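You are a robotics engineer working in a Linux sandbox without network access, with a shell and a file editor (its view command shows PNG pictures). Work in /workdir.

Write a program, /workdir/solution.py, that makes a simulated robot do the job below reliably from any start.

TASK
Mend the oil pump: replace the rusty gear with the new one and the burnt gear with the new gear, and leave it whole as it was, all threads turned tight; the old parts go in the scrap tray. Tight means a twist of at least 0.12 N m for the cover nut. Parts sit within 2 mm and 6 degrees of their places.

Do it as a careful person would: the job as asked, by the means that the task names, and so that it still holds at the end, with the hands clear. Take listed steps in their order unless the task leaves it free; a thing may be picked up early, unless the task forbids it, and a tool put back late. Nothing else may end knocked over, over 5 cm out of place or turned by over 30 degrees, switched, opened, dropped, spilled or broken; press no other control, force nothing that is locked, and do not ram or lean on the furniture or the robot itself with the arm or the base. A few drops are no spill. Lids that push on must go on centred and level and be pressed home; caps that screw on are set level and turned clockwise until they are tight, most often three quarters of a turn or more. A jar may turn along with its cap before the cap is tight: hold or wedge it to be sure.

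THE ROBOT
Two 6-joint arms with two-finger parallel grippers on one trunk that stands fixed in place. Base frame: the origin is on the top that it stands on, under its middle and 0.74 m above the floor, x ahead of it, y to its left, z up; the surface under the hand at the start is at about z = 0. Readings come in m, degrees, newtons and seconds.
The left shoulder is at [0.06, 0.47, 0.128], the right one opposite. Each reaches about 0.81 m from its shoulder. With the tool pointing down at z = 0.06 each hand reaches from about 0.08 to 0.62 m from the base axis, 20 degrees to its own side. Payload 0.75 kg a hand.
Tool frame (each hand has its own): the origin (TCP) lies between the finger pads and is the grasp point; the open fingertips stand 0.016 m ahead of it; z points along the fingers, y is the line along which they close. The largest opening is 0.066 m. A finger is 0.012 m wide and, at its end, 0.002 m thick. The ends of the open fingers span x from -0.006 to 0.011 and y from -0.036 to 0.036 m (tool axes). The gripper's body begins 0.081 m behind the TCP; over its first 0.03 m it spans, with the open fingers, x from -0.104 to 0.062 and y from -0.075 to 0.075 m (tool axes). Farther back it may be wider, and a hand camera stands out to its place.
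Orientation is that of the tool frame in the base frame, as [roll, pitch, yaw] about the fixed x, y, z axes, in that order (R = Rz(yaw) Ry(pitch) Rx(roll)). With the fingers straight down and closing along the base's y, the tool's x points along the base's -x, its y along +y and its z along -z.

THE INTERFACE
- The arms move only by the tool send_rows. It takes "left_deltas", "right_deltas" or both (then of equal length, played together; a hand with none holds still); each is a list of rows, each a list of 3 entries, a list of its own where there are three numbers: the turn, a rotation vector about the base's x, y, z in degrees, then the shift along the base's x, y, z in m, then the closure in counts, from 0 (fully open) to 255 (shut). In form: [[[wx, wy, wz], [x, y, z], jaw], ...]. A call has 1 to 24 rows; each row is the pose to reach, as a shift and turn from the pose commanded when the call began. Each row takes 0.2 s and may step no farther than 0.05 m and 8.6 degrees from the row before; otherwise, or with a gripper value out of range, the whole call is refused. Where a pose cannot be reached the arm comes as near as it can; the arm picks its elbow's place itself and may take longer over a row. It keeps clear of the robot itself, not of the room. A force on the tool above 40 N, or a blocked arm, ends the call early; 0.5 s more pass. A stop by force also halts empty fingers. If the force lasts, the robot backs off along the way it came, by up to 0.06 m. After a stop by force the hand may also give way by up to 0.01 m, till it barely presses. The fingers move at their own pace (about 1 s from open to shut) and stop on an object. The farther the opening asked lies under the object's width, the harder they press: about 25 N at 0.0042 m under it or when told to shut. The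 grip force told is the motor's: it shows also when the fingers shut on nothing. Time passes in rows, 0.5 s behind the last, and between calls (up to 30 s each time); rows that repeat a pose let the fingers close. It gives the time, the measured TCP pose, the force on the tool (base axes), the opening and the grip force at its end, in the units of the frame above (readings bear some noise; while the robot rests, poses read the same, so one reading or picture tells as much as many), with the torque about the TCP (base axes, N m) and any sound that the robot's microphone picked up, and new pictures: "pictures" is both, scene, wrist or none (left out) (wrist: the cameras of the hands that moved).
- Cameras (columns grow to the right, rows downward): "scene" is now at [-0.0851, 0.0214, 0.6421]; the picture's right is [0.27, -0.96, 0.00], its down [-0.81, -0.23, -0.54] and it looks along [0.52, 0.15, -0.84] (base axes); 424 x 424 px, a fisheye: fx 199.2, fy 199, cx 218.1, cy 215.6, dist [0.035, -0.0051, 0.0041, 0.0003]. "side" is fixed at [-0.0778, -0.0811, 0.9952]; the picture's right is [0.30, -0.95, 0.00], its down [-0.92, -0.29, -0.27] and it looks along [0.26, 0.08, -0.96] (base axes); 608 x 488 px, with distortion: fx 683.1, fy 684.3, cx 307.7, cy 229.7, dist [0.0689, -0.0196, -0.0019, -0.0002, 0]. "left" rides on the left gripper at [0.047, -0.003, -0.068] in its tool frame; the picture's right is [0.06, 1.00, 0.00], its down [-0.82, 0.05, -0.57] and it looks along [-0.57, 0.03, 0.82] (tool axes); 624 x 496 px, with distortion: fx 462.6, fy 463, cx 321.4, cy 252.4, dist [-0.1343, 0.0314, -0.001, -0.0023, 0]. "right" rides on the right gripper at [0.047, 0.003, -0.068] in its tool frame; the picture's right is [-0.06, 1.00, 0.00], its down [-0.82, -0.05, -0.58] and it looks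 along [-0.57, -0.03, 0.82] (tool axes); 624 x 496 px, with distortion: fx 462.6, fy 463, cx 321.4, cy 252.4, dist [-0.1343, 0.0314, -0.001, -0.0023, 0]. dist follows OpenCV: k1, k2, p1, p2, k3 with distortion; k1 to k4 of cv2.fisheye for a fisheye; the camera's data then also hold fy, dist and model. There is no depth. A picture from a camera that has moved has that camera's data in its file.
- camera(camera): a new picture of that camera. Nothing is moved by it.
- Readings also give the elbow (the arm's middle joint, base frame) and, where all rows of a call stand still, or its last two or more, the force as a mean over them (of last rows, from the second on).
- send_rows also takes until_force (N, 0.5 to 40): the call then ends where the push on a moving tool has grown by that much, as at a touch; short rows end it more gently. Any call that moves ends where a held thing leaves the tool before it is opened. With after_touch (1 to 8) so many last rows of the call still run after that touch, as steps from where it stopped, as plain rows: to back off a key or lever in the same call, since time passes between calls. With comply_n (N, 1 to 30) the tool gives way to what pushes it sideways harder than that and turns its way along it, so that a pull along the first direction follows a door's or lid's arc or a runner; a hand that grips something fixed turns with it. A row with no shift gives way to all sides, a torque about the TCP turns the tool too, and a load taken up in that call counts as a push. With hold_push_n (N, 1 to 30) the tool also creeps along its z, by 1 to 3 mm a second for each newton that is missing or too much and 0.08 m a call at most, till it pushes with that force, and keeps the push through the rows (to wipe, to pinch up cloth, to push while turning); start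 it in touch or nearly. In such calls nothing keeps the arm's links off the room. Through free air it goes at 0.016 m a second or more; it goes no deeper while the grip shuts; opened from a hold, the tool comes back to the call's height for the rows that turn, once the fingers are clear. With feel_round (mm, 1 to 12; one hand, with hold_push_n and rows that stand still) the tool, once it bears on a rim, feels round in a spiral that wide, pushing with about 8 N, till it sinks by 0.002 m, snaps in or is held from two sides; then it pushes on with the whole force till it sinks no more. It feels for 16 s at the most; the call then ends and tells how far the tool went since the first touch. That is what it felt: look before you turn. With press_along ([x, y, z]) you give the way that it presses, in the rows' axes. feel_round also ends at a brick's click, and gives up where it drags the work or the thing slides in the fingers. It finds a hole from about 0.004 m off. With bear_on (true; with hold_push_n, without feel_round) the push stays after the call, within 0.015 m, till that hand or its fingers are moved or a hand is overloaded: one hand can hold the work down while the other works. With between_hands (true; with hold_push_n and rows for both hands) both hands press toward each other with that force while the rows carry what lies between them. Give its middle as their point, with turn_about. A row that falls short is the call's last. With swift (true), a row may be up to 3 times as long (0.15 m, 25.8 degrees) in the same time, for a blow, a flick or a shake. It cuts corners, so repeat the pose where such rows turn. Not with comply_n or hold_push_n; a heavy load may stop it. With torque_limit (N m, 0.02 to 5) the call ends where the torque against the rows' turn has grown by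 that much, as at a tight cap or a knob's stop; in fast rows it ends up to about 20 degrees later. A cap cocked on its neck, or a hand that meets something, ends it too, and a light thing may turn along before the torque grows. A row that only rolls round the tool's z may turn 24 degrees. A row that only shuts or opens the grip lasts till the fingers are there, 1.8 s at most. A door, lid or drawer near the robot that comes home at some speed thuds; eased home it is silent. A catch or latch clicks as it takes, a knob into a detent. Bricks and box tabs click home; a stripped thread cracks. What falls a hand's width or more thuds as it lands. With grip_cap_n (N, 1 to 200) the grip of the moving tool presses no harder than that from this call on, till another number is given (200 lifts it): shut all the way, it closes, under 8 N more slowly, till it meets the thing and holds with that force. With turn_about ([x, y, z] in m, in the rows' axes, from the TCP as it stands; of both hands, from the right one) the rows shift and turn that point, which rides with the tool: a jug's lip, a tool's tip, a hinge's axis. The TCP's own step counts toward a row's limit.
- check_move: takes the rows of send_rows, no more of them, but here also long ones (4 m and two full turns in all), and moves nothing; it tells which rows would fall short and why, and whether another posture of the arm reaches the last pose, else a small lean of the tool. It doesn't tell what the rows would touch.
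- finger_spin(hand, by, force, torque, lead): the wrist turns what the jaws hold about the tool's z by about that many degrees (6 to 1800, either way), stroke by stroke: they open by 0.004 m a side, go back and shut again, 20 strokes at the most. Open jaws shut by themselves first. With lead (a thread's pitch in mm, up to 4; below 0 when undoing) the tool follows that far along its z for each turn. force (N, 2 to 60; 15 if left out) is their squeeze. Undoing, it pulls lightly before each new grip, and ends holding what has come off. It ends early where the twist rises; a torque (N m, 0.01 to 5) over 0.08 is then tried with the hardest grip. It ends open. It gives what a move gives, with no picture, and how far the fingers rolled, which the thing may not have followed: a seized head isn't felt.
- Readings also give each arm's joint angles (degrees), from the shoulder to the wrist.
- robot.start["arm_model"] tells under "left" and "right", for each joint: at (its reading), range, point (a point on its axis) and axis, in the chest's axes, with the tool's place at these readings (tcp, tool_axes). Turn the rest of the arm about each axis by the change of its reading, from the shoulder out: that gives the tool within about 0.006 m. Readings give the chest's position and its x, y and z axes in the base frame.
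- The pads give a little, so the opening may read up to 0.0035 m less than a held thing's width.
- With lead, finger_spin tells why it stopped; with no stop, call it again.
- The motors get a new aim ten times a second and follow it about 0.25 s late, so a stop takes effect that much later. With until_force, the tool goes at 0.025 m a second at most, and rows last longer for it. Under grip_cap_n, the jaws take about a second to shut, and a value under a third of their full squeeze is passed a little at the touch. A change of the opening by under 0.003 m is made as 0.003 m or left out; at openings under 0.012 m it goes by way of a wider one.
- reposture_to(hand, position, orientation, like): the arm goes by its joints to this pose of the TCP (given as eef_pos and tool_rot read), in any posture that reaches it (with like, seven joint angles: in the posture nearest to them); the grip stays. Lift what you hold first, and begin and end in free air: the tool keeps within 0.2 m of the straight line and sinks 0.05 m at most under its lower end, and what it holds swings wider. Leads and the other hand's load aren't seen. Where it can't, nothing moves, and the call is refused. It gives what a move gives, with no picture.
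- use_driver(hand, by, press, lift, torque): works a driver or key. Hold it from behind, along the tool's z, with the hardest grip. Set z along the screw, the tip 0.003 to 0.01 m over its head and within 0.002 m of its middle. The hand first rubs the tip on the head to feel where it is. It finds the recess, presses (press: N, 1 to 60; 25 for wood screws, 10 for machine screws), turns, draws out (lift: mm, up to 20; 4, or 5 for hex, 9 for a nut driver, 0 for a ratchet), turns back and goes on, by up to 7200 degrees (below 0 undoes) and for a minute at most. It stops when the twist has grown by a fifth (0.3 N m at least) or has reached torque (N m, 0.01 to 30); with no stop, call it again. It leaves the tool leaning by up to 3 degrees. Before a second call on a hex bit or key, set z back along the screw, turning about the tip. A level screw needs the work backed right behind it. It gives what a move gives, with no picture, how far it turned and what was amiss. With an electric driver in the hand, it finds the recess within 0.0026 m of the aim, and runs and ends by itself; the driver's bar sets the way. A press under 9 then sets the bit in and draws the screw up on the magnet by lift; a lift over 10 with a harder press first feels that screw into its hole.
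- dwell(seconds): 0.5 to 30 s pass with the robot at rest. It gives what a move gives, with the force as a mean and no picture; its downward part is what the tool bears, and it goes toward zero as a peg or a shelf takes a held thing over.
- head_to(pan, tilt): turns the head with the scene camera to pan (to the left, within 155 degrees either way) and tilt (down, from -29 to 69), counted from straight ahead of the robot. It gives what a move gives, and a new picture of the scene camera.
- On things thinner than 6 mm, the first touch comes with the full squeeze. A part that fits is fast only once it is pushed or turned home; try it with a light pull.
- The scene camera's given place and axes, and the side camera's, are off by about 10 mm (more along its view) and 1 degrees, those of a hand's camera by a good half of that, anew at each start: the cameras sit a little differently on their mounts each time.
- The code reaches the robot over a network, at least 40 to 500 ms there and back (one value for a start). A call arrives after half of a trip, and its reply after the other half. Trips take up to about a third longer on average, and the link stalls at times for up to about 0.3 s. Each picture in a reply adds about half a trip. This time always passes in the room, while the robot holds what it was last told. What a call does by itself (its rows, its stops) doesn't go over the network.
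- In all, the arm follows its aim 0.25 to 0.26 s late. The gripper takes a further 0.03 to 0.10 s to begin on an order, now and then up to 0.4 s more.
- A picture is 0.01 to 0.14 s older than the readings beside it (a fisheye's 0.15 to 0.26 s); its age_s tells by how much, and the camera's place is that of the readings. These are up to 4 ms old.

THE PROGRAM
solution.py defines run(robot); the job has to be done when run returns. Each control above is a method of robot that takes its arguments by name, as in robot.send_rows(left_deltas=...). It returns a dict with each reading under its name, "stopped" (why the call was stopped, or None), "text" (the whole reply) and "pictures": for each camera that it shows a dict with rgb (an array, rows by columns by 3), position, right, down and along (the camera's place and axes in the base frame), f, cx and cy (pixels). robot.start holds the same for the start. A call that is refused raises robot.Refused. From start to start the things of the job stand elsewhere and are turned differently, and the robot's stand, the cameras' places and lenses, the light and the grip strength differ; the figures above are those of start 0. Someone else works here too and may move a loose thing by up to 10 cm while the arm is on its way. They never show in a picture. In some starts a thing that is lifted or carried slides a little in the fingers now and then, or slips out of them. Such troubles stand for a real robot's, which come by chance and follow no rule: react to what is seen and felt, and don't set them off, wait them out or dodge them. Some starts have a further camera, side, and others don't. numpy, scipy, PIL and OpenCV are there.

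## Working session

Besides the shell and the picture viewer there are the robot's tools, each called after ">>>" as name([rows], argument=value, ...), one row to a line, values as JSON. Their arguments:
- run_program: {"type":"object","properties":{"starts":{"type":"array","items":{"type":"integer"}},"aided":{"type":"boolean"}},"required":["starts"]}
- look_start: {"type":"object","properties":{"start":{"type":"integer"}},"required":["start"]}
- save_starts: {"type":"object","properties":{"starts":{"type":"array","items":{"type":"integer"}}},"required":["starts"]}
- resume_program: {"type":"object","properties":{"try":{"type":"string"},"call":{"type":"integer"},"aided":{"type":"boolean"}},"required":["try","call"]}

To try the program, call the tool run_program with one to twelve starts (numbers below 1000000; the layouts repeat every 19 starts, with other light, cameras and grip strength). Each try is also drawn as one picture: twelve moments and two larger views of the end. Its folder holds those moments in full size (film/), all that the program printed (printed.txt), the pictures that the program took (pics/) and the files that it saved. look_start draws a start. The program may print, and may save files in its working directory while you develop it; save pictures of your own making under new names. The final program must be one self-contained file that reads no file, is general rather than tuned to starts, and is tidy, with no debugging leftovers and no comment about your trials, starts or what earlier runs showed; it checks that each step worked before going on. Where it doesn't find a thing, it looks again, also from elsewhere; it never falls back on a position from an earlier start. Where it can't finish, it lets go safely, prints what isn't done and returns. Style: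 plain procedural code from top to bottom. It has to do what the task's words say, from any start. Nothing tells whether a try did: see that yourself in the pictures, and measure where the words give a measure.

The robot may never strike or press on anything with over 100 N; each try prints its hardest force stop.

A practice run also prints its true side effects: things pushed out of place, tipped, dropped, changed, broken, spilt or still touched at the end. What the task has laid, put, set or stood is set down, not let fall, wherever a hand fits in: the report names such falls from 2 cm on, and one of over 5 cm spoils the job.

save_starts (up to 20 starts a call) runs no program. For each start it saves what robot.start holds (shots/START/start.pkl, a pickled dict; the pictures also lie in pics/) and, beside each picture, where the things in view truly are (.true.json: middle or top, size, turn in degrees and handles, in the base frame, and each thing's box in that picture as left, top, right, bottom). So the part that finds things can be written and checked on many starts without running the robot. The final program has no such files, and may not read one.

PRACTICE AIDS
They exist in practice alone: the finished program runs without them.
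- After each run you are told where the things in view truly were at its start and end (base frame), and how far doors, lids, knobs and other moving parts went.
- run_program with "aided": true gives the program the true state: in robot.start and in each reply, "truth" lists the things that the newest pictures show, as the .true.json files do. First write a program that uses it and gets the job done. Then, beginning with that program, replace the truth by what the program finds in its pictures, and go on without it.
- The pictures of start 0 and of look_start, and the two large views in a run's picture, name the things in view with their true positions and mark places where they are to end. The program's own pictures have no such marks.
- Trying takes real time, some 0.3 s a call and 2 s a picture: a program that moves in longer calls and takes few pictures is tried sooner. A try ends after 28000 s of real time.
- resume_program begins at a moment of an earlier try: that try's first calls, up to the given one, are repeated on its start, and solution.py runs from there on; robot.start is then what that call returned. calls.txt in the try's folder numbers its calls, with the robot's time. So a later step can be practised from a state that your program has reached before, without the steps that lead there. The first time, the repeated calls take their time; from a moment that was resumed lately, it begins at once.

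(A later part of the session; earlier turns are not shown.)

```bash
cd /workdir && cp final_1100.py solution.py && wc -l src/* && ls runs | tail -8
```

```text
    91 src/10_base.py
   300 src/20_arm.py
   225 src/30_vision.py
    89 src/40_shapes.py
   169 src/45_room.py
   111 src/50_calib.py
   135 src/52_map.py
   166 src/55_survey.py
   188 src/57_parts.py
   358 src/60_handle.py
   377 src/65_job.py
    64 src/dev.py
  2273 total
050_start504
050_start505
050_start506
050_start507
051_start109
052_start0
053_start12
054_start15
```

```bash
cd /workdir && cat src/60_handle.py
```

```text
# ---------------------------------------------------------------- finding, gripping and setting down parts

def make_part(name, kind):
    return dict(name=name, kind=kind, seat=None, pose=None, held=None, fitted=False)


def note_part(arm, part, frame, fitted=False):
    part["pose"], part["fitted"] = frame.copy(), fitted
    arm["room"][part["name"]] = solid(apply(frame, np.vstack(part["kind"]["pieces"])), 1 * MM)


def middle_of(part):
    return apply(part["pose"], part["kind"]["middle"] * Z)


def upright(part):
    return tilt_of(part["pose"]) < UPRIGHT


def raised(kind, place):
    """Whether a part with its middle at this place is up on the pump."""
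    return place[2] > kind["middle"] + 13 * MM


def look_round(arm, place, size, yaws, count=2):
    """Close pictures of a thing, with the hand turned from the arm's bearing by the first of these yaws that it can take."""
    views, bearing = [], np.arctan2(*(place - SHOULDER)[1::-1])
    for height, yaw in itertools.product((0.055 + size, 0.1 + size), bearing + np.radians(yaws)):
        for lean in (0, -15 * DEG, 15 * DEG, -30 * DEG):
            goal = hand_pose(place + height * Z - (0.45 * size + height * np.tan(lean)) * heading(yaw), yaw, lean)
            if len(views) < count and room_at(arm, goal) > 5 * MM and try_travel(arm, goal):
                open_wide(arm)
                views.append(look(arm))
                break
    return views


def inspect(arm, kind, place):
    """The pose of a part of this kind that stands or lies with its middle near a place; None if there is none."""
    told = place = np.r_[place[:2], kind["middle"]] if place[2] < kind["middle"] + 5 * MM else place
    for _ in range(2):
        views, aimed = look_round(arm, place, kind["size"], (0, -70, 70, -35, 35, 130, -130)), place
        if not (kind["stuff"] == "steel" and raised(kind, place)):
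            place = centred(arm, views, kind, place)
        if place is None or not views:
            return None
        if np.linalg.norm(place - aimed) < 15 * MM:
            break
    guesses = (place, told) if 4 * MM < np.linalg.norm(place - told) < kind["size"] else (place,)
    for guess in guesses:
        frame = standing_pose(views, kind, guess)
        if frame is not None:
            return frame
    for guess in guesses:
        frame = lying_pose(arm, views, kind, guess)
        if frame is not None:
            across = np.degrees(np.arctan2(frame[1, 2], frame[0, 2]) - np.arctan2(*(guess - SHOULDER)[1::-1]))
            views += look_round(arm, guess, kind["size"], [across + angle for angle in (90, -90, 55, -125, 125, -55)])
            return lying_pose(arm, views, kind, np.r_[apply(frame, kind["middle"] * Z)[:2], guess[2]])
    return None


def twins_of(job, part):
    return [other for other in (*job["nuts"], *job["new"]) if other is not part and other["kind"] is part["kind"]]


def twin_places(job, part):
    """Where the other parts of a part's kind are noted."""
    return [middle_of(other) for other in twins_of(job, part) if other["pose"] is not None]


def bench_views(job, height):
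    """Fresh pictures of the bench and of what lies close by the pump."""
    return survey(job["arm"], height) + look_round(job["arm"], job["pump"][:3, 3], 0.13, (0, -90, 90, -45, 45), 3)


def likely_places(job, part):
    """Where to look for a part: where it was last, and then wherever fresh pictures of the bench show its like."""
    arm, kind = job["arm"], part["kind"]
    last = tool_at(arm)[:3, 3] if part["pose"] is None else middle_of(part)
    yield from list(job["lumps"].values())[:1] if part["pose"] is None else [last]
    for height in (0.22, 0.18):
        views = bench_views(job, height)
        arm["room"].pop(part["name"], None)
        note_bench(job, views)
        if kind is NUT:
            places = brass_places(arm, views, twin_places(job, part))
        else:
            places = lumps(arm, bench_map(arm, views, kind["middle"]), kind, job["lumps"])
        trace("search", part["name"], np.array(places) * 1e3)
        yield from sorted(places, key=lambda place: np.linalg.norm(place - last))


def look_at_seat(arm, kind, seat):
    return look_round(arm, apply(seat, kind["middle"] * Z), kind["size"], (-60, 60, 0, -30, 30, 120, -120))


def seen_at_seat(arm, part):
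    """Whether pictures show a part in its seat or stuck above it; notes it there, and which of the two it is."""
    kind, seat = part["kind"], part["seat"]
    views = look_at_seat(arm, kind, seat)
    frame = seated_pose(views, kind, seat) if views else None
    if frame is not None:
        note_part(arm, part, frame, frame[2, 3] - seat[2, 3] < kind["play"])
    return frame is not None


def locate(job, part):
    """Finds a part that is not known to be fitted, and notes its pose."""
    arm, kind = job["arm"], part["kind"]
    if part["pose"] is not None and raised(kind, middle_of(part)) and seen_at_seat(arm, part):
        return
    for place in likely_places(job, part):
        frame = inspect(arm, kind, place)
        if frame is None or any(np.linalg.norm(apply(frame, kind["middle"] * Z) - twin) < kind["size"] for twin in twin_places(job, part)):
            continue
        note_part(arm, part, frame)
        for name, lump in list(job["lumps"].items()):
            if lump is place or np.hypot(*(lump - middle_of(part))[:2]) < kind["size"] + 10 * MM:
                del job["lumps"][name], arm["room"][name]
        audit(job, part, "located")
        return
    raise Stuck(f"the {part['name']} is not to be found")


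def grip_pose(frame, height, pad, yaw, lean):
    """The tool's pose with a point of its pads on a part's axis at this height."""
    tool = hand_pose(apply(frame, height * Z), yaw, lean)
    return shifted(tool, -tool[:3, :3] @ pad)


def upright_grips(part):
    kind, frame = part["kind"], part["pose"]
    return [(grip_pose(frame, kind["hold"], kind["pad"], yaw_of(frame) + yaw * DEG, lean * DEG), (lean / 14) ** 2)
            for yaw in kind["yaws"] for lean in kind["leans"]]


def slant_of(held):
    """By how much a held part's axis is turned from the hand's, about the line along which the fingers close."""
    return np.arctan2(-held[0, 2], -held[2, 2])


def lying_grips(part):
    """Grips across either end of a lying part; they cost the more, the less they let the hand right it.

    As a last resort the hand is banked about the part's axis, away from what stands beside it."""
    kind, frame, options = part["kind"], part["pose"], []
    finger = along(finger_corners(kind["width"], 1)[[3, 0, 1, 2]], 2 * MM, closed=False)[0]
    yaws = np.arctan2(frame[1, 2], frame[0, 2]) + np.radians(range(0, 360, 180 if tilt_of(frame) < 165 * DEG else 30))
    for height, yaw, lean in itertools.product(kind["ends"], yaws, np.arange(-50, 51, 10) * DEG):
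        goal = grip_pose(frame, height, np.array([3.5, 0, 11]) * MM, yaw, lean)
        local = apply(inverse(frame) @ goal, finger)
        on_teeth = (np.abs(local[:, 2] - GEAR["middle"]) < 11.5 * MM) & (np.hypot(*local[:, :2].T) < GEAR_TIP + 1.5 * MM)
        least = abs(slant_of(inverse(goal) @ frame)) - MOST_LEAN
        cost = 6 * sum(rest * DEG < least for rest in (kind["rights"], *kind["rests"])) + 3 * lean ** 2
        for bank in range(-90, 91, 15) if kind is NUT or not on_teeth.any() else ():
            banked = frame @ flat_pose(0, 0, 0, bank * DEG) @ inverse(frame) @ goal
            if np.pi - tilt_of(banked) < MOST_LEAN + 12 * DEG and abs(banked[2, 1]) < np.sin(MOST_LEAN + 1 * DEG):
                options.append((banked, cost + (20 + abs(bank) / 10) * (bank != 0)))
    return options


def pinches(nut):
    """Grips on a nut from any side, which only serve to get it out of a tight place; it turns into line as they shut."""
    height = NUT["hold" if upright(nut) else "middle"]
    return [(grip_pose(nut["pose"], height, np.array([across, 0, 11.5]) * MM, yaw * DEG, lean * DEG), 40 + abs(across - 3) + abs(lean) / 8)
            for across in (3, 0, 6) for yaw in range(0, 360, 15) for lean in (0, -15, 15, -30, 30)]


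def grips_on(part):
    """The poses of the tool at which a part can be gripped, each with a cost."""
    return (upright_grips if upright(part) else lying_grips)(part) + (pinches(part) if part["kind"] is NUT else [])


def gripping(arm, kind):
    return kind["width"] - 3 * MM < arm["gap"] < kind["widest"]


def note_held(job, part, frame):
    arm, balls = job["arm"], part["kind"]["balls"]
    part["held"], part["fitted"], job["holding"] = inverse(tool_at(arm)) @ frame, False, part
    arm["load"] = np.c_[apply(part["held"], balls[:, :3]), balls[:, 3]]
    arm["room"].pop(part["name"], None)


def still_there(arm, part):
    """Whether a picture shows a loose part where it is noted; an upright one is measured anew."""
    kind, view = part["kind"], look(arm)
    if upright(part):
        start = shifted(part["pose"], slide(view, kind["shape"], part["pose"], 16))
        found = fit([view], kind["shape"], part["pose"], [0.003, 0.003, 0.001, 0.002, 0.002, 0.1], start=start, glow=kind["glow"])
        trace("hover", part["name"], found["share"], found["count"], difference(found["pose"], part["pose"]) * S6)
        if found["share"] > 0.6:
            note_part(arm, part, found["pose"])
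            return True
    trace("hover outline", part["name"], np.divide(*match([evidence(arm, view, kind, middle_of(part))], kind, part["pose"])))
    return match([evidence(arm, view, kind, middle_of(part))], kind, part["pose"])[0] >= 0


def trade(job, part):
    """Lets a part that the fingers cannot get at change roles with a loose one of its kind, if there is one."""
    for other in twins_of(job, part):
        if not other["fitted"] and not raised(part["kind"], middle_of(part)):
            locate(job, other)
            hemmed_in = part["pose"]
            note_part(job["arm"], part, other["pose"])
            return note_part(job["arm"], other, hemmed_in)


def seize(job, part):
    """Grips a part where it is noted."""
    arm, kind = job["arm"], part["kind"]
    around_it = [name for name, thing in arm["room"].items() if not part["fitted"] and outside(thing, middle_of(part)) < 3 * MM]
    set_gap(arm, kind["opening"])
    goal = approach(arm, grips_on(part), kind["opening"], HOVER, [part["name"], *around_it])
    if goal is None:
        note_bench(job, bench_views(job, 0.22))
        trade(job, part)
        raise Stuck(f"there is no room to grip the {part['name']}")
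    grip = inverse(part["pose"]) @ goal
    if not raised(kind, middle_of(part)) and not still_there(arm, part):
        raise Stuck(f"the {part['name']} has moved")
    goal = part["pose"] @ grip
    go(arm, shifted(goal, 18 * MM * unit(Z - goal[2, 1] * goal[:3, 1])), 1 * MM)
    go(arm, goal, 0.8 * MM)
    set_gap(arm, 0)
    state(arm, "gripped " + part["name"])
    if not gripping(arm, kind):
        part["fitted"] = False
        raise Stuck(f"the fingers shut to {arm['gap'] / MM:.1f} mm instead of on the {part['name']}")
    off_centre = apply(inverse(tool_at(arm)), apply(part["pose"], kind["hold" if upright(part) else "middle"] * Z))[1]
    note_held(job, part, shifted(part["pose"], -off_centre * tool_at(arm)[:3, 1]))


def take(job, part):
    """Grips a part and lifts it, out of its seat if it is on the pump."""
    guided = 44 * MM * raised(part["kind"], middle_of(part))
    seize(job, part)
    lift(job["arm"], guided, guided + 30 * MM)
    check_hold(job)


def slipped_out(job):
    return job["arm"]["gap"] < job["holding"]["kind"]["width"] - 5 * MM


def check_hold(job):
    if slipped_out(job):
        raise Stuck(f"the {job['holding']['name']} slipped out of the fingers")


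def measure_hold(job):
    """Measures how the held part sits in the fingers, also if it has slid; False if the picture does not show that."""
    arm, part = job["arm"], job["holding"]
    kind, view = part["kind"], look(arm)
    check_hold(job)
    noted = view["tool"] @ part["held"]
    near = [noted, shifted(noted, slide(view, kind["shape"], noted, 20))]
    far = [shifted(noted, view["tool"][:3, :3] @ [x, 0, z] * MM) for x in (-8, -4, 0, 4, 8) for z in (-4, 0, 4, 8)]
    for guesses, rise, tilt in ((near, 1 * MM, 0.04), (far, 3 * MM, 0.15)):
        found = max((fit([view], kind["shape"], guess, [2 * MM, 2 * MM, rise, tilt, tilt, 0.1], (10, 6, 4, 3, 3), glow=kind["glow"])
                     for guess in guesses), key=lambda entry: entry["count"])
        trace("hold", part["name"], found["share"], found["count"], difference(inverse(view["tool"]) @ found["pose"], part["held"]) * S6, arm["gap"] * 1e3)
        if found["share"] > 0.6 and found["count"] > 25:
            note_held(job, part, found["pose"])
            audit(job, part, "held")
            return True
    return False


def held_well(job):
    """Whether a picture shows the held part straight and centred enough in the fingers to be fitted."""
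    part, kind = job["holding"], job["holding"]["kind"]
    if not measure_hold(job):
        return False
    off = apply(part["held"], kind["hold"] * Z) - kind["pad"]
    trace("held well?", off * 1e3, 180 - tilt_of(part["held"]) / DEG)
    return np.pi - tilt_of(part["held"]) < kind["slant"] and np.linalg.norm(off * [1, 1, 0.5]) < kind["offset"]


def release(job):
    arm, part = job["arm"], job["holding"]
    job["holding"], arm["load"] = None, NO_LOAD
    note_part(arm, part, tool_at(arm) @ part["held"])
    set_gap(arm, part["kind"]["opening"])


def rise_clear(arm):
    glide(arm, shifted(tool_at(arm), HOVER * Z))


def resting_tool(part, spot, yaw, lean):
    """The tool's pose at which the held part touches down with its middle over a spot."""
    tool = hand_pose(np.zeros(3), yaw, lean)
    frame = tool @ part["held"]
    lowest = apply(frame, np.vstack(part["kind"]["pieces"]))[:, 2].min()
    return shifted(tool, spot - np.r_[apply(frame, part["kind"]["middle"] * Z)[:2], lowest])


def free_spots(job, radius):
    """Places on the mat with this much room round them, the handiest first."""
    free, roomy = job["free"].copy(), np.ones_like(job["free"])
    for name, thing in job["arm"]["room"].items():
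        free &= ~footprint(thing["points"])
        if name in TALL and name != "pump":
            roomy &= ~footprint(thing["points"])
    depth, reach = depth_in(free), np.linalg.norm(CELLS - SHOULDER, axis=-1)
    cost = np.linalg.norm(CELLS - job["pump"][:3, 3], axis=-1) - 5 * np.minimum(depth - radius, 25 * MM)
    cost += 3 * np.maximum(np.abs(reach - 0.34) - 0.1, 0) + 2 * np.maximum(0.11 - depth_in(roomy), 0)
    cost[(depth < radius) | (reach > 0.55) | (CELLS[..., 0] < -0.065)] = np.inf
    for _ in range(12):
        if np.isfinite(cost.min()):
            spot = CELLS.reshape(-1, 3)[cost.argmin()]
            cost[np.linalg.norm(CELLS - spot, axis=-1) < 35 * MM] = np.inf
            yield spot


def set_down(job):
    """Sets the held part on a free place of the mat, as nearly upright as the hand can turn it."""
    arm, part = job["arm"], job["holding"]
    kind, slant = part["kind"], slant_of(part["held"])
    for tilt in np.radians((0, kind["rights"], *kind["rests"])):
        lean = slant - np.sign(slant) * tilt
        for spot in free_spots(job, kind["size"] + 4 * MM) if abs(lean) < MOST_LEAN + 8 * DEG else ():
            options = [(resting_tool(part, spot, yaw * DEG, lean), 0.1 * abs(wrap(yaw * DEG - hand_yaw(tool_at(arm)))))
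                       for yaw in range(0, 360, 20)]
            goal = approach(arm, options, kind["opening"], OVERHEAD + 4 * MM)
            if goal is None:
                continue
            if abs(slant) < 40 * DEG and measure_hold(job):
                goal = resting_tool(part, spot, hand_yaw(goal), lean + np.clip(slant_of(part["held"]) - slant, -0.2, 0.2))
            check_hold(job)
            go(arm, shifted(goal, OVERHEAD * Z), 2.5 * MM)
            height = lower(arm, goal)
            trace("set down", part["name"], spot * 1e3, "tilt", tilt / DEG, "lean", lean / DEG, "height", height * 1e3)
            check_hold(job)
            if height < 11 * MM:
                release(job)
                return rise_clear(arm)
            job["free"] &= np.linalg.norm(CELLS - spot, axis=-1) > 10 * MM
            rise_clear(arm)
    raise Stuck(f"there is no free place for the {part['name']}")


def pick_up(job, part):
    """Takes a part so that it can be fitted, unless it is; one that lies or is held askew is first stood on a free place."""
    for _ in range(7):
        if job["holding"] is part:
            set_down(job)
        locate(job, part)
        if part["fitted"]:
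            return
        take(job, part)
        if upright(part) and held_well(job):
            return
    raise Stuck(f"the {part['name']} cannot be gripped straight")
```

```bash
cd /workdir && cat src/57_parts.py && cat exp/pinch.py && cat tools/env.py
```

```text
# ---------------------------------------------------------------- the kinds of parts, and how a loose part lies
# pieces, balls: its body as convex pieces, and its bulk as balls
# middle, size: the height of its middle, and the radius of a ball round it
# stuff, glow: what it looks made of, and by how many pixels its outline may seem grown
# period: the turn after which it looks the same
# rests, rights: the tilts at which it can lie, and the tilt from which it falls upright
# hold, pad: the height on its axis and the point of the tool that meet in a grip
# yaws, leans: of the hand in that grip
# ends: the heights on its axis where it is gripped when it lies
# opening, width, widest: the fingers' opening before a grip, in a good grip and in any grip
# slant, offset: how askew and off centre it may be held for fitting
# play: how far above its seat it still counts as fitted

UPRIGHT = 18 * DEG
GEAR = dict(shape=gear_shape, middle=22 * MM, size=32 * MM, rests=(39, 90, 128), rights=4, stuff="steel", period=TOOTH, glow=1.0,
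            pieces=[*np.concatenate([gear_outline(z).reshape(10, 8, 3) for z in (GEAR_UNDER, GEAR_FACE)], 1),
                    post((0, 0), 13.5 * MM, GEAR_UNDER, GEAR_FACE), post((0, 0), SHAFT, 0.4 * MM, GEAR_TOP - 0.4 * MM)],
            hold=45 * MM, pad=np.array([2.5, 0, 8]) * MM, yaws=range(0, 360, 15), leans=(0, -12, 12, -24, 24, -36, 36),
            slant=15 * DEG, offset=8 * MM, ends=(44 * MM, 3.5 * MM), width=10.9 * MM, widest=13.1 * MM, opening=28 * MM,
            play=2 * MM, balls=np.array([[0, 0, 22, 23.5]]) * MM)
RUSTY_GEAR, BURNT_GEAR = dict(GEAR, stuff="rust"), dict(GEAR, stuff="burnt")
NUT = dict(shape=nut_shape, middle=6 * MM, size=12 * MM, rests=(94, 180), rights=24, stuff="brass", period=60 * DEG, glow=0.15,
           pieces=[post((0, 0), NUT_FLANGE, 0, 2 * MM), np.vstack([ring((0, 0), NUT_CORNER, z, 6) for z in (0, NUT_HEIGHT)])],
           hold=9.5 * MM, pad=np.array([0, 0, 12]) * MM, yaws=range(0, 360, 60), leans=(0, -24, 24),
           slant=6 * DEG, offset=2.2 * MM, ends=(8 * MM, 3 * MM), width=13.2 * MM, widest=18.5 * MM, opening=25 * MM,
           play=11 * MM, balls=np.array([[0, 0, 6, 10]]) * MM)
COVER = dict(shape=cover_shape, middle=8 * MM, size=66 * MM, rests=(160, 180), rights=4, stuff="steel", period=360 * DEG, glow=0.5,
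             pieces=[np.vstack([OUTLINE, OUTLINE + (COVER_TOP - COVER_FOOT) * Z]),
                     np.vstack([box((0, 0), 11 * MM, 29 * MM, z) for z in (0, BOSS_TOP - COVER_FOOT)])],
             hold=15 * MM, pad=np.array([0, 0, 12]) * MM, yaws=(90, -90), leans=(0, -12, 12, -24, 24),
             slant=15 * DEG, offset=12 * MM, ends=(), width=21.5 * MM, widest=23.7 * MM, opening=40 * MM,
             play=2.5 * MM, balls=np.c_[along(0.87 * OUTLINE, 15 * MM)[0] + 4 * MM * Z, np.full(20, 10 * MM)])
GEAR_SOLIDS = [solid(piece, 0.0) for piece in GEAR["pieces"]]


def whole_gear_shape(eye):
    """All edges of a gear that show from any side."""
    side = SHAFT * unit(np.cross(eye, Z))
    tips = gear_outline(0).reshape(10, 8, 3)[:, 3:5].reshape(-1, 3)
    found = [along(gear_outline(z), 1.8 * MM) for z in (GEAR_UNDER, GEAR_FACE)]
    found += [around((0, 0), SHAFT - 1.15 * MM, z, 20) for z in (0, GEAR_TOP)]
    found += [along(tip + np.outer([GEAR_UNDER, GEAR_FACE], Z), 3 * MM, closed=False) for tip in tips]
    found += [along(way * side + np.outer([1 * MM, GEAR_TOP - 1 * MM], Z), 1.2 * MM, closed=False) for way in (-1, 1)]
    points, ways = (np.vstack(part) for part in zip(*found))
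    hidden = np.any([struck(piece, eye, points - eye, -0.3 * MM, 1) for piece in GEAR_SOLIDS], 0)
    return [edges((points[~hidden], ways[~hidden]), "red", 0)]


def resting(kind, x, y, level, azimuth, tilt, spin):
    """The pose of a part that lies on a level with its middle over x, y and its axis tilted toward azimuth."""
    axes = turn(azimuth * Z) @ turn(tilt * Y) @ turn(spin * Z)
    lowest = (np.vstack(kind["pieces"]) @ axes[2]).min()
    return pose((x - kind["middle"] * axes[0, 2], y - kind["middle"] * axes[1, 2], level - lowest), axes)


def evidence(arm, view, kind, place):
    """A small picture round a place: 1 where it shows the part's stuff, -1 where it shows the mat, else about 0."""
    tint = tints(view)
    score = np.clip((tint[..., 0] - 0.13) / 0.08, -1, 1)
    score[(score > 0) & ~stuffs(tint)[kind["stuff"]]] = -0.3
    alike = [name for name in (*TALL, "plate", "base plate") if kind["stuff"] == "steel" or name not in ("pump", "plate")]
    score *= screen(arm, view, () if kind is NUT else alike) == 0
    centre = project(view, place)
    scale = 1.5 * kind["size"] * view["f"] / np.linalg.norm(place - view["pose"][:3, 3]) / 64
    pixels = centre + (np.mgrid[0:128, 0:128].transpose(2, 1, 0) - 64) * scale
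    inside = ((pixels >= 0) & (pixels < score.shape[::-1])).all(-1)
    return dict(view=view, centre=centre, scale=scale, pixels=pixels, score=sample(score.astype(np.float32), pixels) * inside)


def match(clues, kind, frame):
    """How much of the part's stuff, less the mat, lies within its outline at this pose, and that outline's area."""
    total, area, ends = 0.0, 0, np.cumsum([len(piece) for piece in kind["pieces"]])[:-1]
    for clue in clues:
        pixels = (project(clue["view"], apply(frame, np.vstack(kind["pieces"]))) - clue["centre"]) / clue["scale"] + 64
        mask = np.zeros((128, 128), np.uint8)
        for piece in np.split((16 * pixels).astype(np.int32), ends):
            cv2.fillConvexPoly(mask, cv2.convexHull(piece), 1, shift=4)
        total, area = total + cv2.mean(clue["score"], mask)[0] * mask.sum(), area + int(mask.sum())
    return total, area


def climb(score, values, steps, rounds):
    """Pattern search for the values with the highest score."""
    best = score(values)
    for _ in range(rounds):
        for _ in range(4):
            before = best
            for step in (*np.diag(steps), *-np.diag(steps)):
                trial = score(values + step) if step.any() else best
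                if trial > best:
                    best, values = trial, values + step
            if best == before:
                break
        steps = steps / 2
    return best, values


def centred(arm, views, kind, place):
    """The middle of the part's stuff near a place; None if there is too little of it."""
    for _ in range(3):
        points = []
        for clue in (evidence(arm, view, kind, place) for view in views):
            near = (clue["score"] > 0.5) & (np.hypot(*(np.mgrid[0:128, 0:128] - 64)) < 56)
            if near.sum() > 350:
                points.append(on_level(clue["view"], [clue["pixels"][near].mean(0)], place[2])[0])
        if not points:
            return None
        place = np.mean(points, 0)
    return place


def spins_of(kind):
    """Turns about a part's axis, close enough together for a fit to find any turn between them."""
    return np.linspace(0, kind["period"], int(kind["period"] * kind["size"] / (3.5 * MM)) + 1, endpoint=False)


def standing_pose(views, kind, place):
    """The pose of a part that stands near a place, on the bench or on something, from its edges; None if it does not."""
    level = place[2] - kind["middle"]
    for rise, tilt in ((0.5 * MM, 0.002), (6 * MM, 0.12))[int(level > 1 * MM):]:
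        fits = []
        for spin in spins_of(kind):
            guess = flat_pose(place[0], place[1], level, spin)
            start = shifted(guess, slide(views[0], kind["shape"], guess, 30))
            start = flat_pose(*on_level(views[0], project(views[0], [apply(start, kind["middle"] * Z)]), place[2])[0, :2], level, spin)
            fits.append(fit(views, kind["shape"], start, [0.004, 0.004, rise, tilt, tilt, 0.3], glow=kind["glow"]))
        best = max(fits, key=lambda found: found["share"])
        trace("standing", best["share"], best["count"], best["pose"][2, 3] * 1e3, tilt_of(best["pose"]) / DEG)
        if best["share"] > 0.7 and best["count"] > 40 and tilt_of(best["pose"]) < UPRIGHT:
            return best["pose"]
    return None


def seated_pose(views, kind, seat):
    """The pose of a part that sits in a seat or is stuck above it, from its edges; None if there is none."""
    spins = [0.0] if kind is COVER else spins_of(kind)
    best = max((fit(views, kind["shape"], seat @ flat_pose(0, 0, rise, spin), [1 * MM, 1 * MM, 2 * MM, 0.02, 0.02, 0.1], (6, 4, 3, 3),
                    glow=kind["glow"] / 2) for rise in np.arange(0, 21, 4) * MM for spin in spins), key=lambda found: found["count"])
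    trace("seated", best["share"], best["count"], difference(best["pose"], seat) * S6)
    return best["pose"] if best["share"] > 0.55 and best["count"] > 30 and best["pose"][2, 3] > seat[2, 3] - 3 * MM else None


def toppled_gear(views, place):
    """The pose of a gear that lies on the bench near a place, from its edges; None if none does."""
    shifts, tries = np.mgrid[-10:10.1:0.5, -10:10.1:0.5, 0:1].reshape(3, -1).T * MM, []
    for tilt, azimuth in itertools.product(GEAR["rests"], range(0, 360, 8)):
        frame = resting(GEAR, *place[:2], 0, azimuth * DEG, tilt * DEG, TOOTH / 2)
        scores, count = np.zeros(len(shifts)), 1
        for view in views:
            _, _, normals, steps = edge_profiles(view, whole_gear_shape, frame, 60)
            if len(steps):
                scores += edge_scores(normals, steps, project(view, place + shifts) - project(view, place))
                count += len(steps)
        tries.append((scores.max() / count, shifted(frame, shifts[scores.argmax()])))
    fits = [fit(views, whole_gear_shape, frame @ flat_pose(0, 0, 0, spin), [2 * MM] * 3 + [0.08] * 3, (10, 8, 5, 3, 3), glow=GEAR["glow"])
            for _, frame in sorted(tries, key=lambda entry: -entry[0])[:8] for spin in (0, -TOOTH / 3, TOOTH / 3)]
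    trace("toppled", sorted([(round(f["share"], 2), int(tilt_of(f["pose"]) / DEG)) for f in fits])[::-1][:6])
    fits = [found for found in fits if found["share"] > 0.5 and found["count"] > 80
            and apply(found["pose"], np.vstack(GEAR["pieces"]))[:, 2].min() > -4 * MM]
    return max(fits, key=lambda found: found["share"])["pose"] if fits else None


def lying_pose(arm, views, kind, place):
    """The pose of a part that has fallen over near a place, from edges or outlines; None if nothing there has its shape."""
    step, level = kind["size"] / 12, place[2] - kind["middle"]
    rise = 2 * MM * (level > 1 * MM)
    frame = toppled_gear(views, place) if kind["shape"] is gear_shape and not rise else None
    if frame is not None:
        return frame
    clues = [evidence(arm, view, kind, place) for view in views]

    def score(values):
        return match(clues, kind, resting(kind, *values))[0]

    tries = []
    for tilt in np.radians((8, 22, *kind["rests"]) if rise else kind["rests"]):
        starts = sorted((np.r_[place[:2], level, azimuth * DEG, tilt, spin * kind["period"]]
                         for azimuth in range(0, 360, 20) for spin in (0, 0.5)), key=score)
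        first = starts[-1]
        other = next(values for values in starts[::-1] if abs(wrap(values[3] - first[3])) > 70 * DEG)
        tries += [climb(score, values, np.array([step, step, rise, 10 * DEG, 0, kind["period"] / 4]), 2) for values in (first, other)]
    tries.sort(key=lambda entry: -entry[0])
    values = climb(score, tries[0][1], np.array([step / 2, step / 2, rise / 2, 4 * DEG, 3 * DEG, kind["period"] / 8]), 3)[1]
    total, area = match(clues, kind, resting(kind, *values))
    trace("lying", values[3:] / DEG, values[2] * 1e3, total / area, [(int(t[0]), int(t[1][4] / DEG)) for t in tries[:3]])
    return resting(kind, *values) if total > 0.55 * area else None


plain_on = grips_on
FORCE = []
def grips_on(part):
    if not FORCE: return plain_on(part)
    want = FORCE.pop(0)
    if want == 'lean': return [(grip_pose(part['pose'], NUT['hold'], NUT['pad'], yaw_of(part['pose']) + y * DEG, 38 * DEG), 0) for y in NUT['yaws']]
    return [(g, c + abs(np.degrees(np.arcsin(min(1, abs(g[:3, 1] @ part['pose'][:3, 2])))) - want)) for g, c in pinches(part)]
def main(robot):
    job = restore(robot); arm = job['arm']; nut = job['nuts'][0]
    for want in (90, 45):
        FORCE[:] = ['lean']; locate(job, nut); take(job, nut)
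        spot = next(free_spots(job, 0.04))
        goal = approach(arm, [(resting_tool(nut, spot, y * DEG, -48 * DEG), 0) for y in range(0, 360, 20)], NUT['opening'], OVERHEAD)
        go(arm, shifted(goal, 20 * MM * Z)); lower(arm, goal); release(job); rise_clear(arm)
        trace('AUDIT ---- toppled, pinch', want); FORCE[:] = [want]
        print('picked', persist(job, pick_up, nut)); set_down(job)
    for l in LINES:
        if any(k in l for k in ('AUDIT', 'gripped', 'set down', 'TROUBLE')): print(l[:125])
    persist(job, draw_back)
# dev: exec the src parts into this namespace, helpers for offline work on logs
import glob,pickle,sys
exec(''.join(open(f).read() for f in sorted(glob.glob('/workdir/src/[0-9]*.py'))))
np.set_printoptions(precision=2,suppress=True,linewidth=220)
def trace(*a): print(*[('%.3f'%x) if isinstance(x,(float,np.floating)) else x for x in a])
def state(*a): pass
def checkpoint(*a): pass
def load(r):
    L=pickle.load(open(f'/workdir/runs/{r}/log.pkl','rb'))
    for i,e in enumerate(L):
        if 'right_eef_pos' not in e: L[i]={**{k:v for k,v in L[i-1].items() if k not in('pictures','truth')},**e}
    return L
import io
class Unpk(pickle.Unpickler):
    def persistent_load(s, n): return globals().get(n, RUSTY_GEAR)
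def check(r,name):
    c=pickle.load(open(f'/workdir/runs/{r}/check.pkl','rb'))[name][1]
    return Unpk(io.BytesIO(c)).load() if isinstance(c,bytes) else c
def pic(e,c='right'):
    p=dict(e['pictures'][c]); p['rgb']=cv2.imdecode(p['png'],1); return p
def save(f,rgb): cv2.imwrite(f,np.ascontiguousarray(np.clip(rgb,0,255).astype(np.uint8)[...,::-1]))
def view_of(arm,e):
    arm.setdefault('mat',np.ones(3)); take_reading(arm,e); return place_view(arm,dict(make_view(pic(e,arm['hand'])),q=arm['q'],gap=arm['gap']))
def montage(T,cols,f='/workdir/tmp/a.png',sc=1):
    T=[cv2.resize(t,None,fx=sc,fy=sc,interpolation=cv2.INTER_AREA if sc<1 else cv2.INTER_CUBIC) for t in T]
    h=max(t.shape[0] for t in T);w=max(t.shape[1] for t in T)
    W=np.zeros((h*((len(T)+cols-1)//cols),w*cols,3),np.uint8)
    for k,t in enumerate(T): W[h*(k//cols):h*(k//cols)+t.shape[0],w*(k%cols):w*(k%cols)+t.shape[1]]=np.clip(t,0,255)
    save(f,W)
def ortho(v,frame,z,x0,x1,y0,y1,res):
    Xg,Yg=np.meshgrid(np.arange(x1,x0,-res),np.arange(y1,y0,-res),indexing='ij')
    return sample(v['rgb'],project(v,apply(frame,np.stack([Xg,Yg,np.full_like(Xg,z)],-1))))
def overlay(v,shape,frame,sc=2,im=None):
    if im is None: im=cv2.resize(v['rgb'],None,fx=sc,fy=sc,interpolation=cv2.INTER_CUBIC)
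    for p in edge_profiles(v,shape,frame,2)[1]: cv2.circle(im,tuple(((p+.5)*sc-.5).round().astype(int)),1,(0,255,0),-1)
    return im
S6=np.array([1e3,1e3,1e3,57.3,57.3,57.3])
def views_of(arm,L,a,b): return [view_of(arm,L[i]) for i in range(a,min(b,len(L))) if 'right' in L[i]['pictures']]
def audit(*a): pass
```

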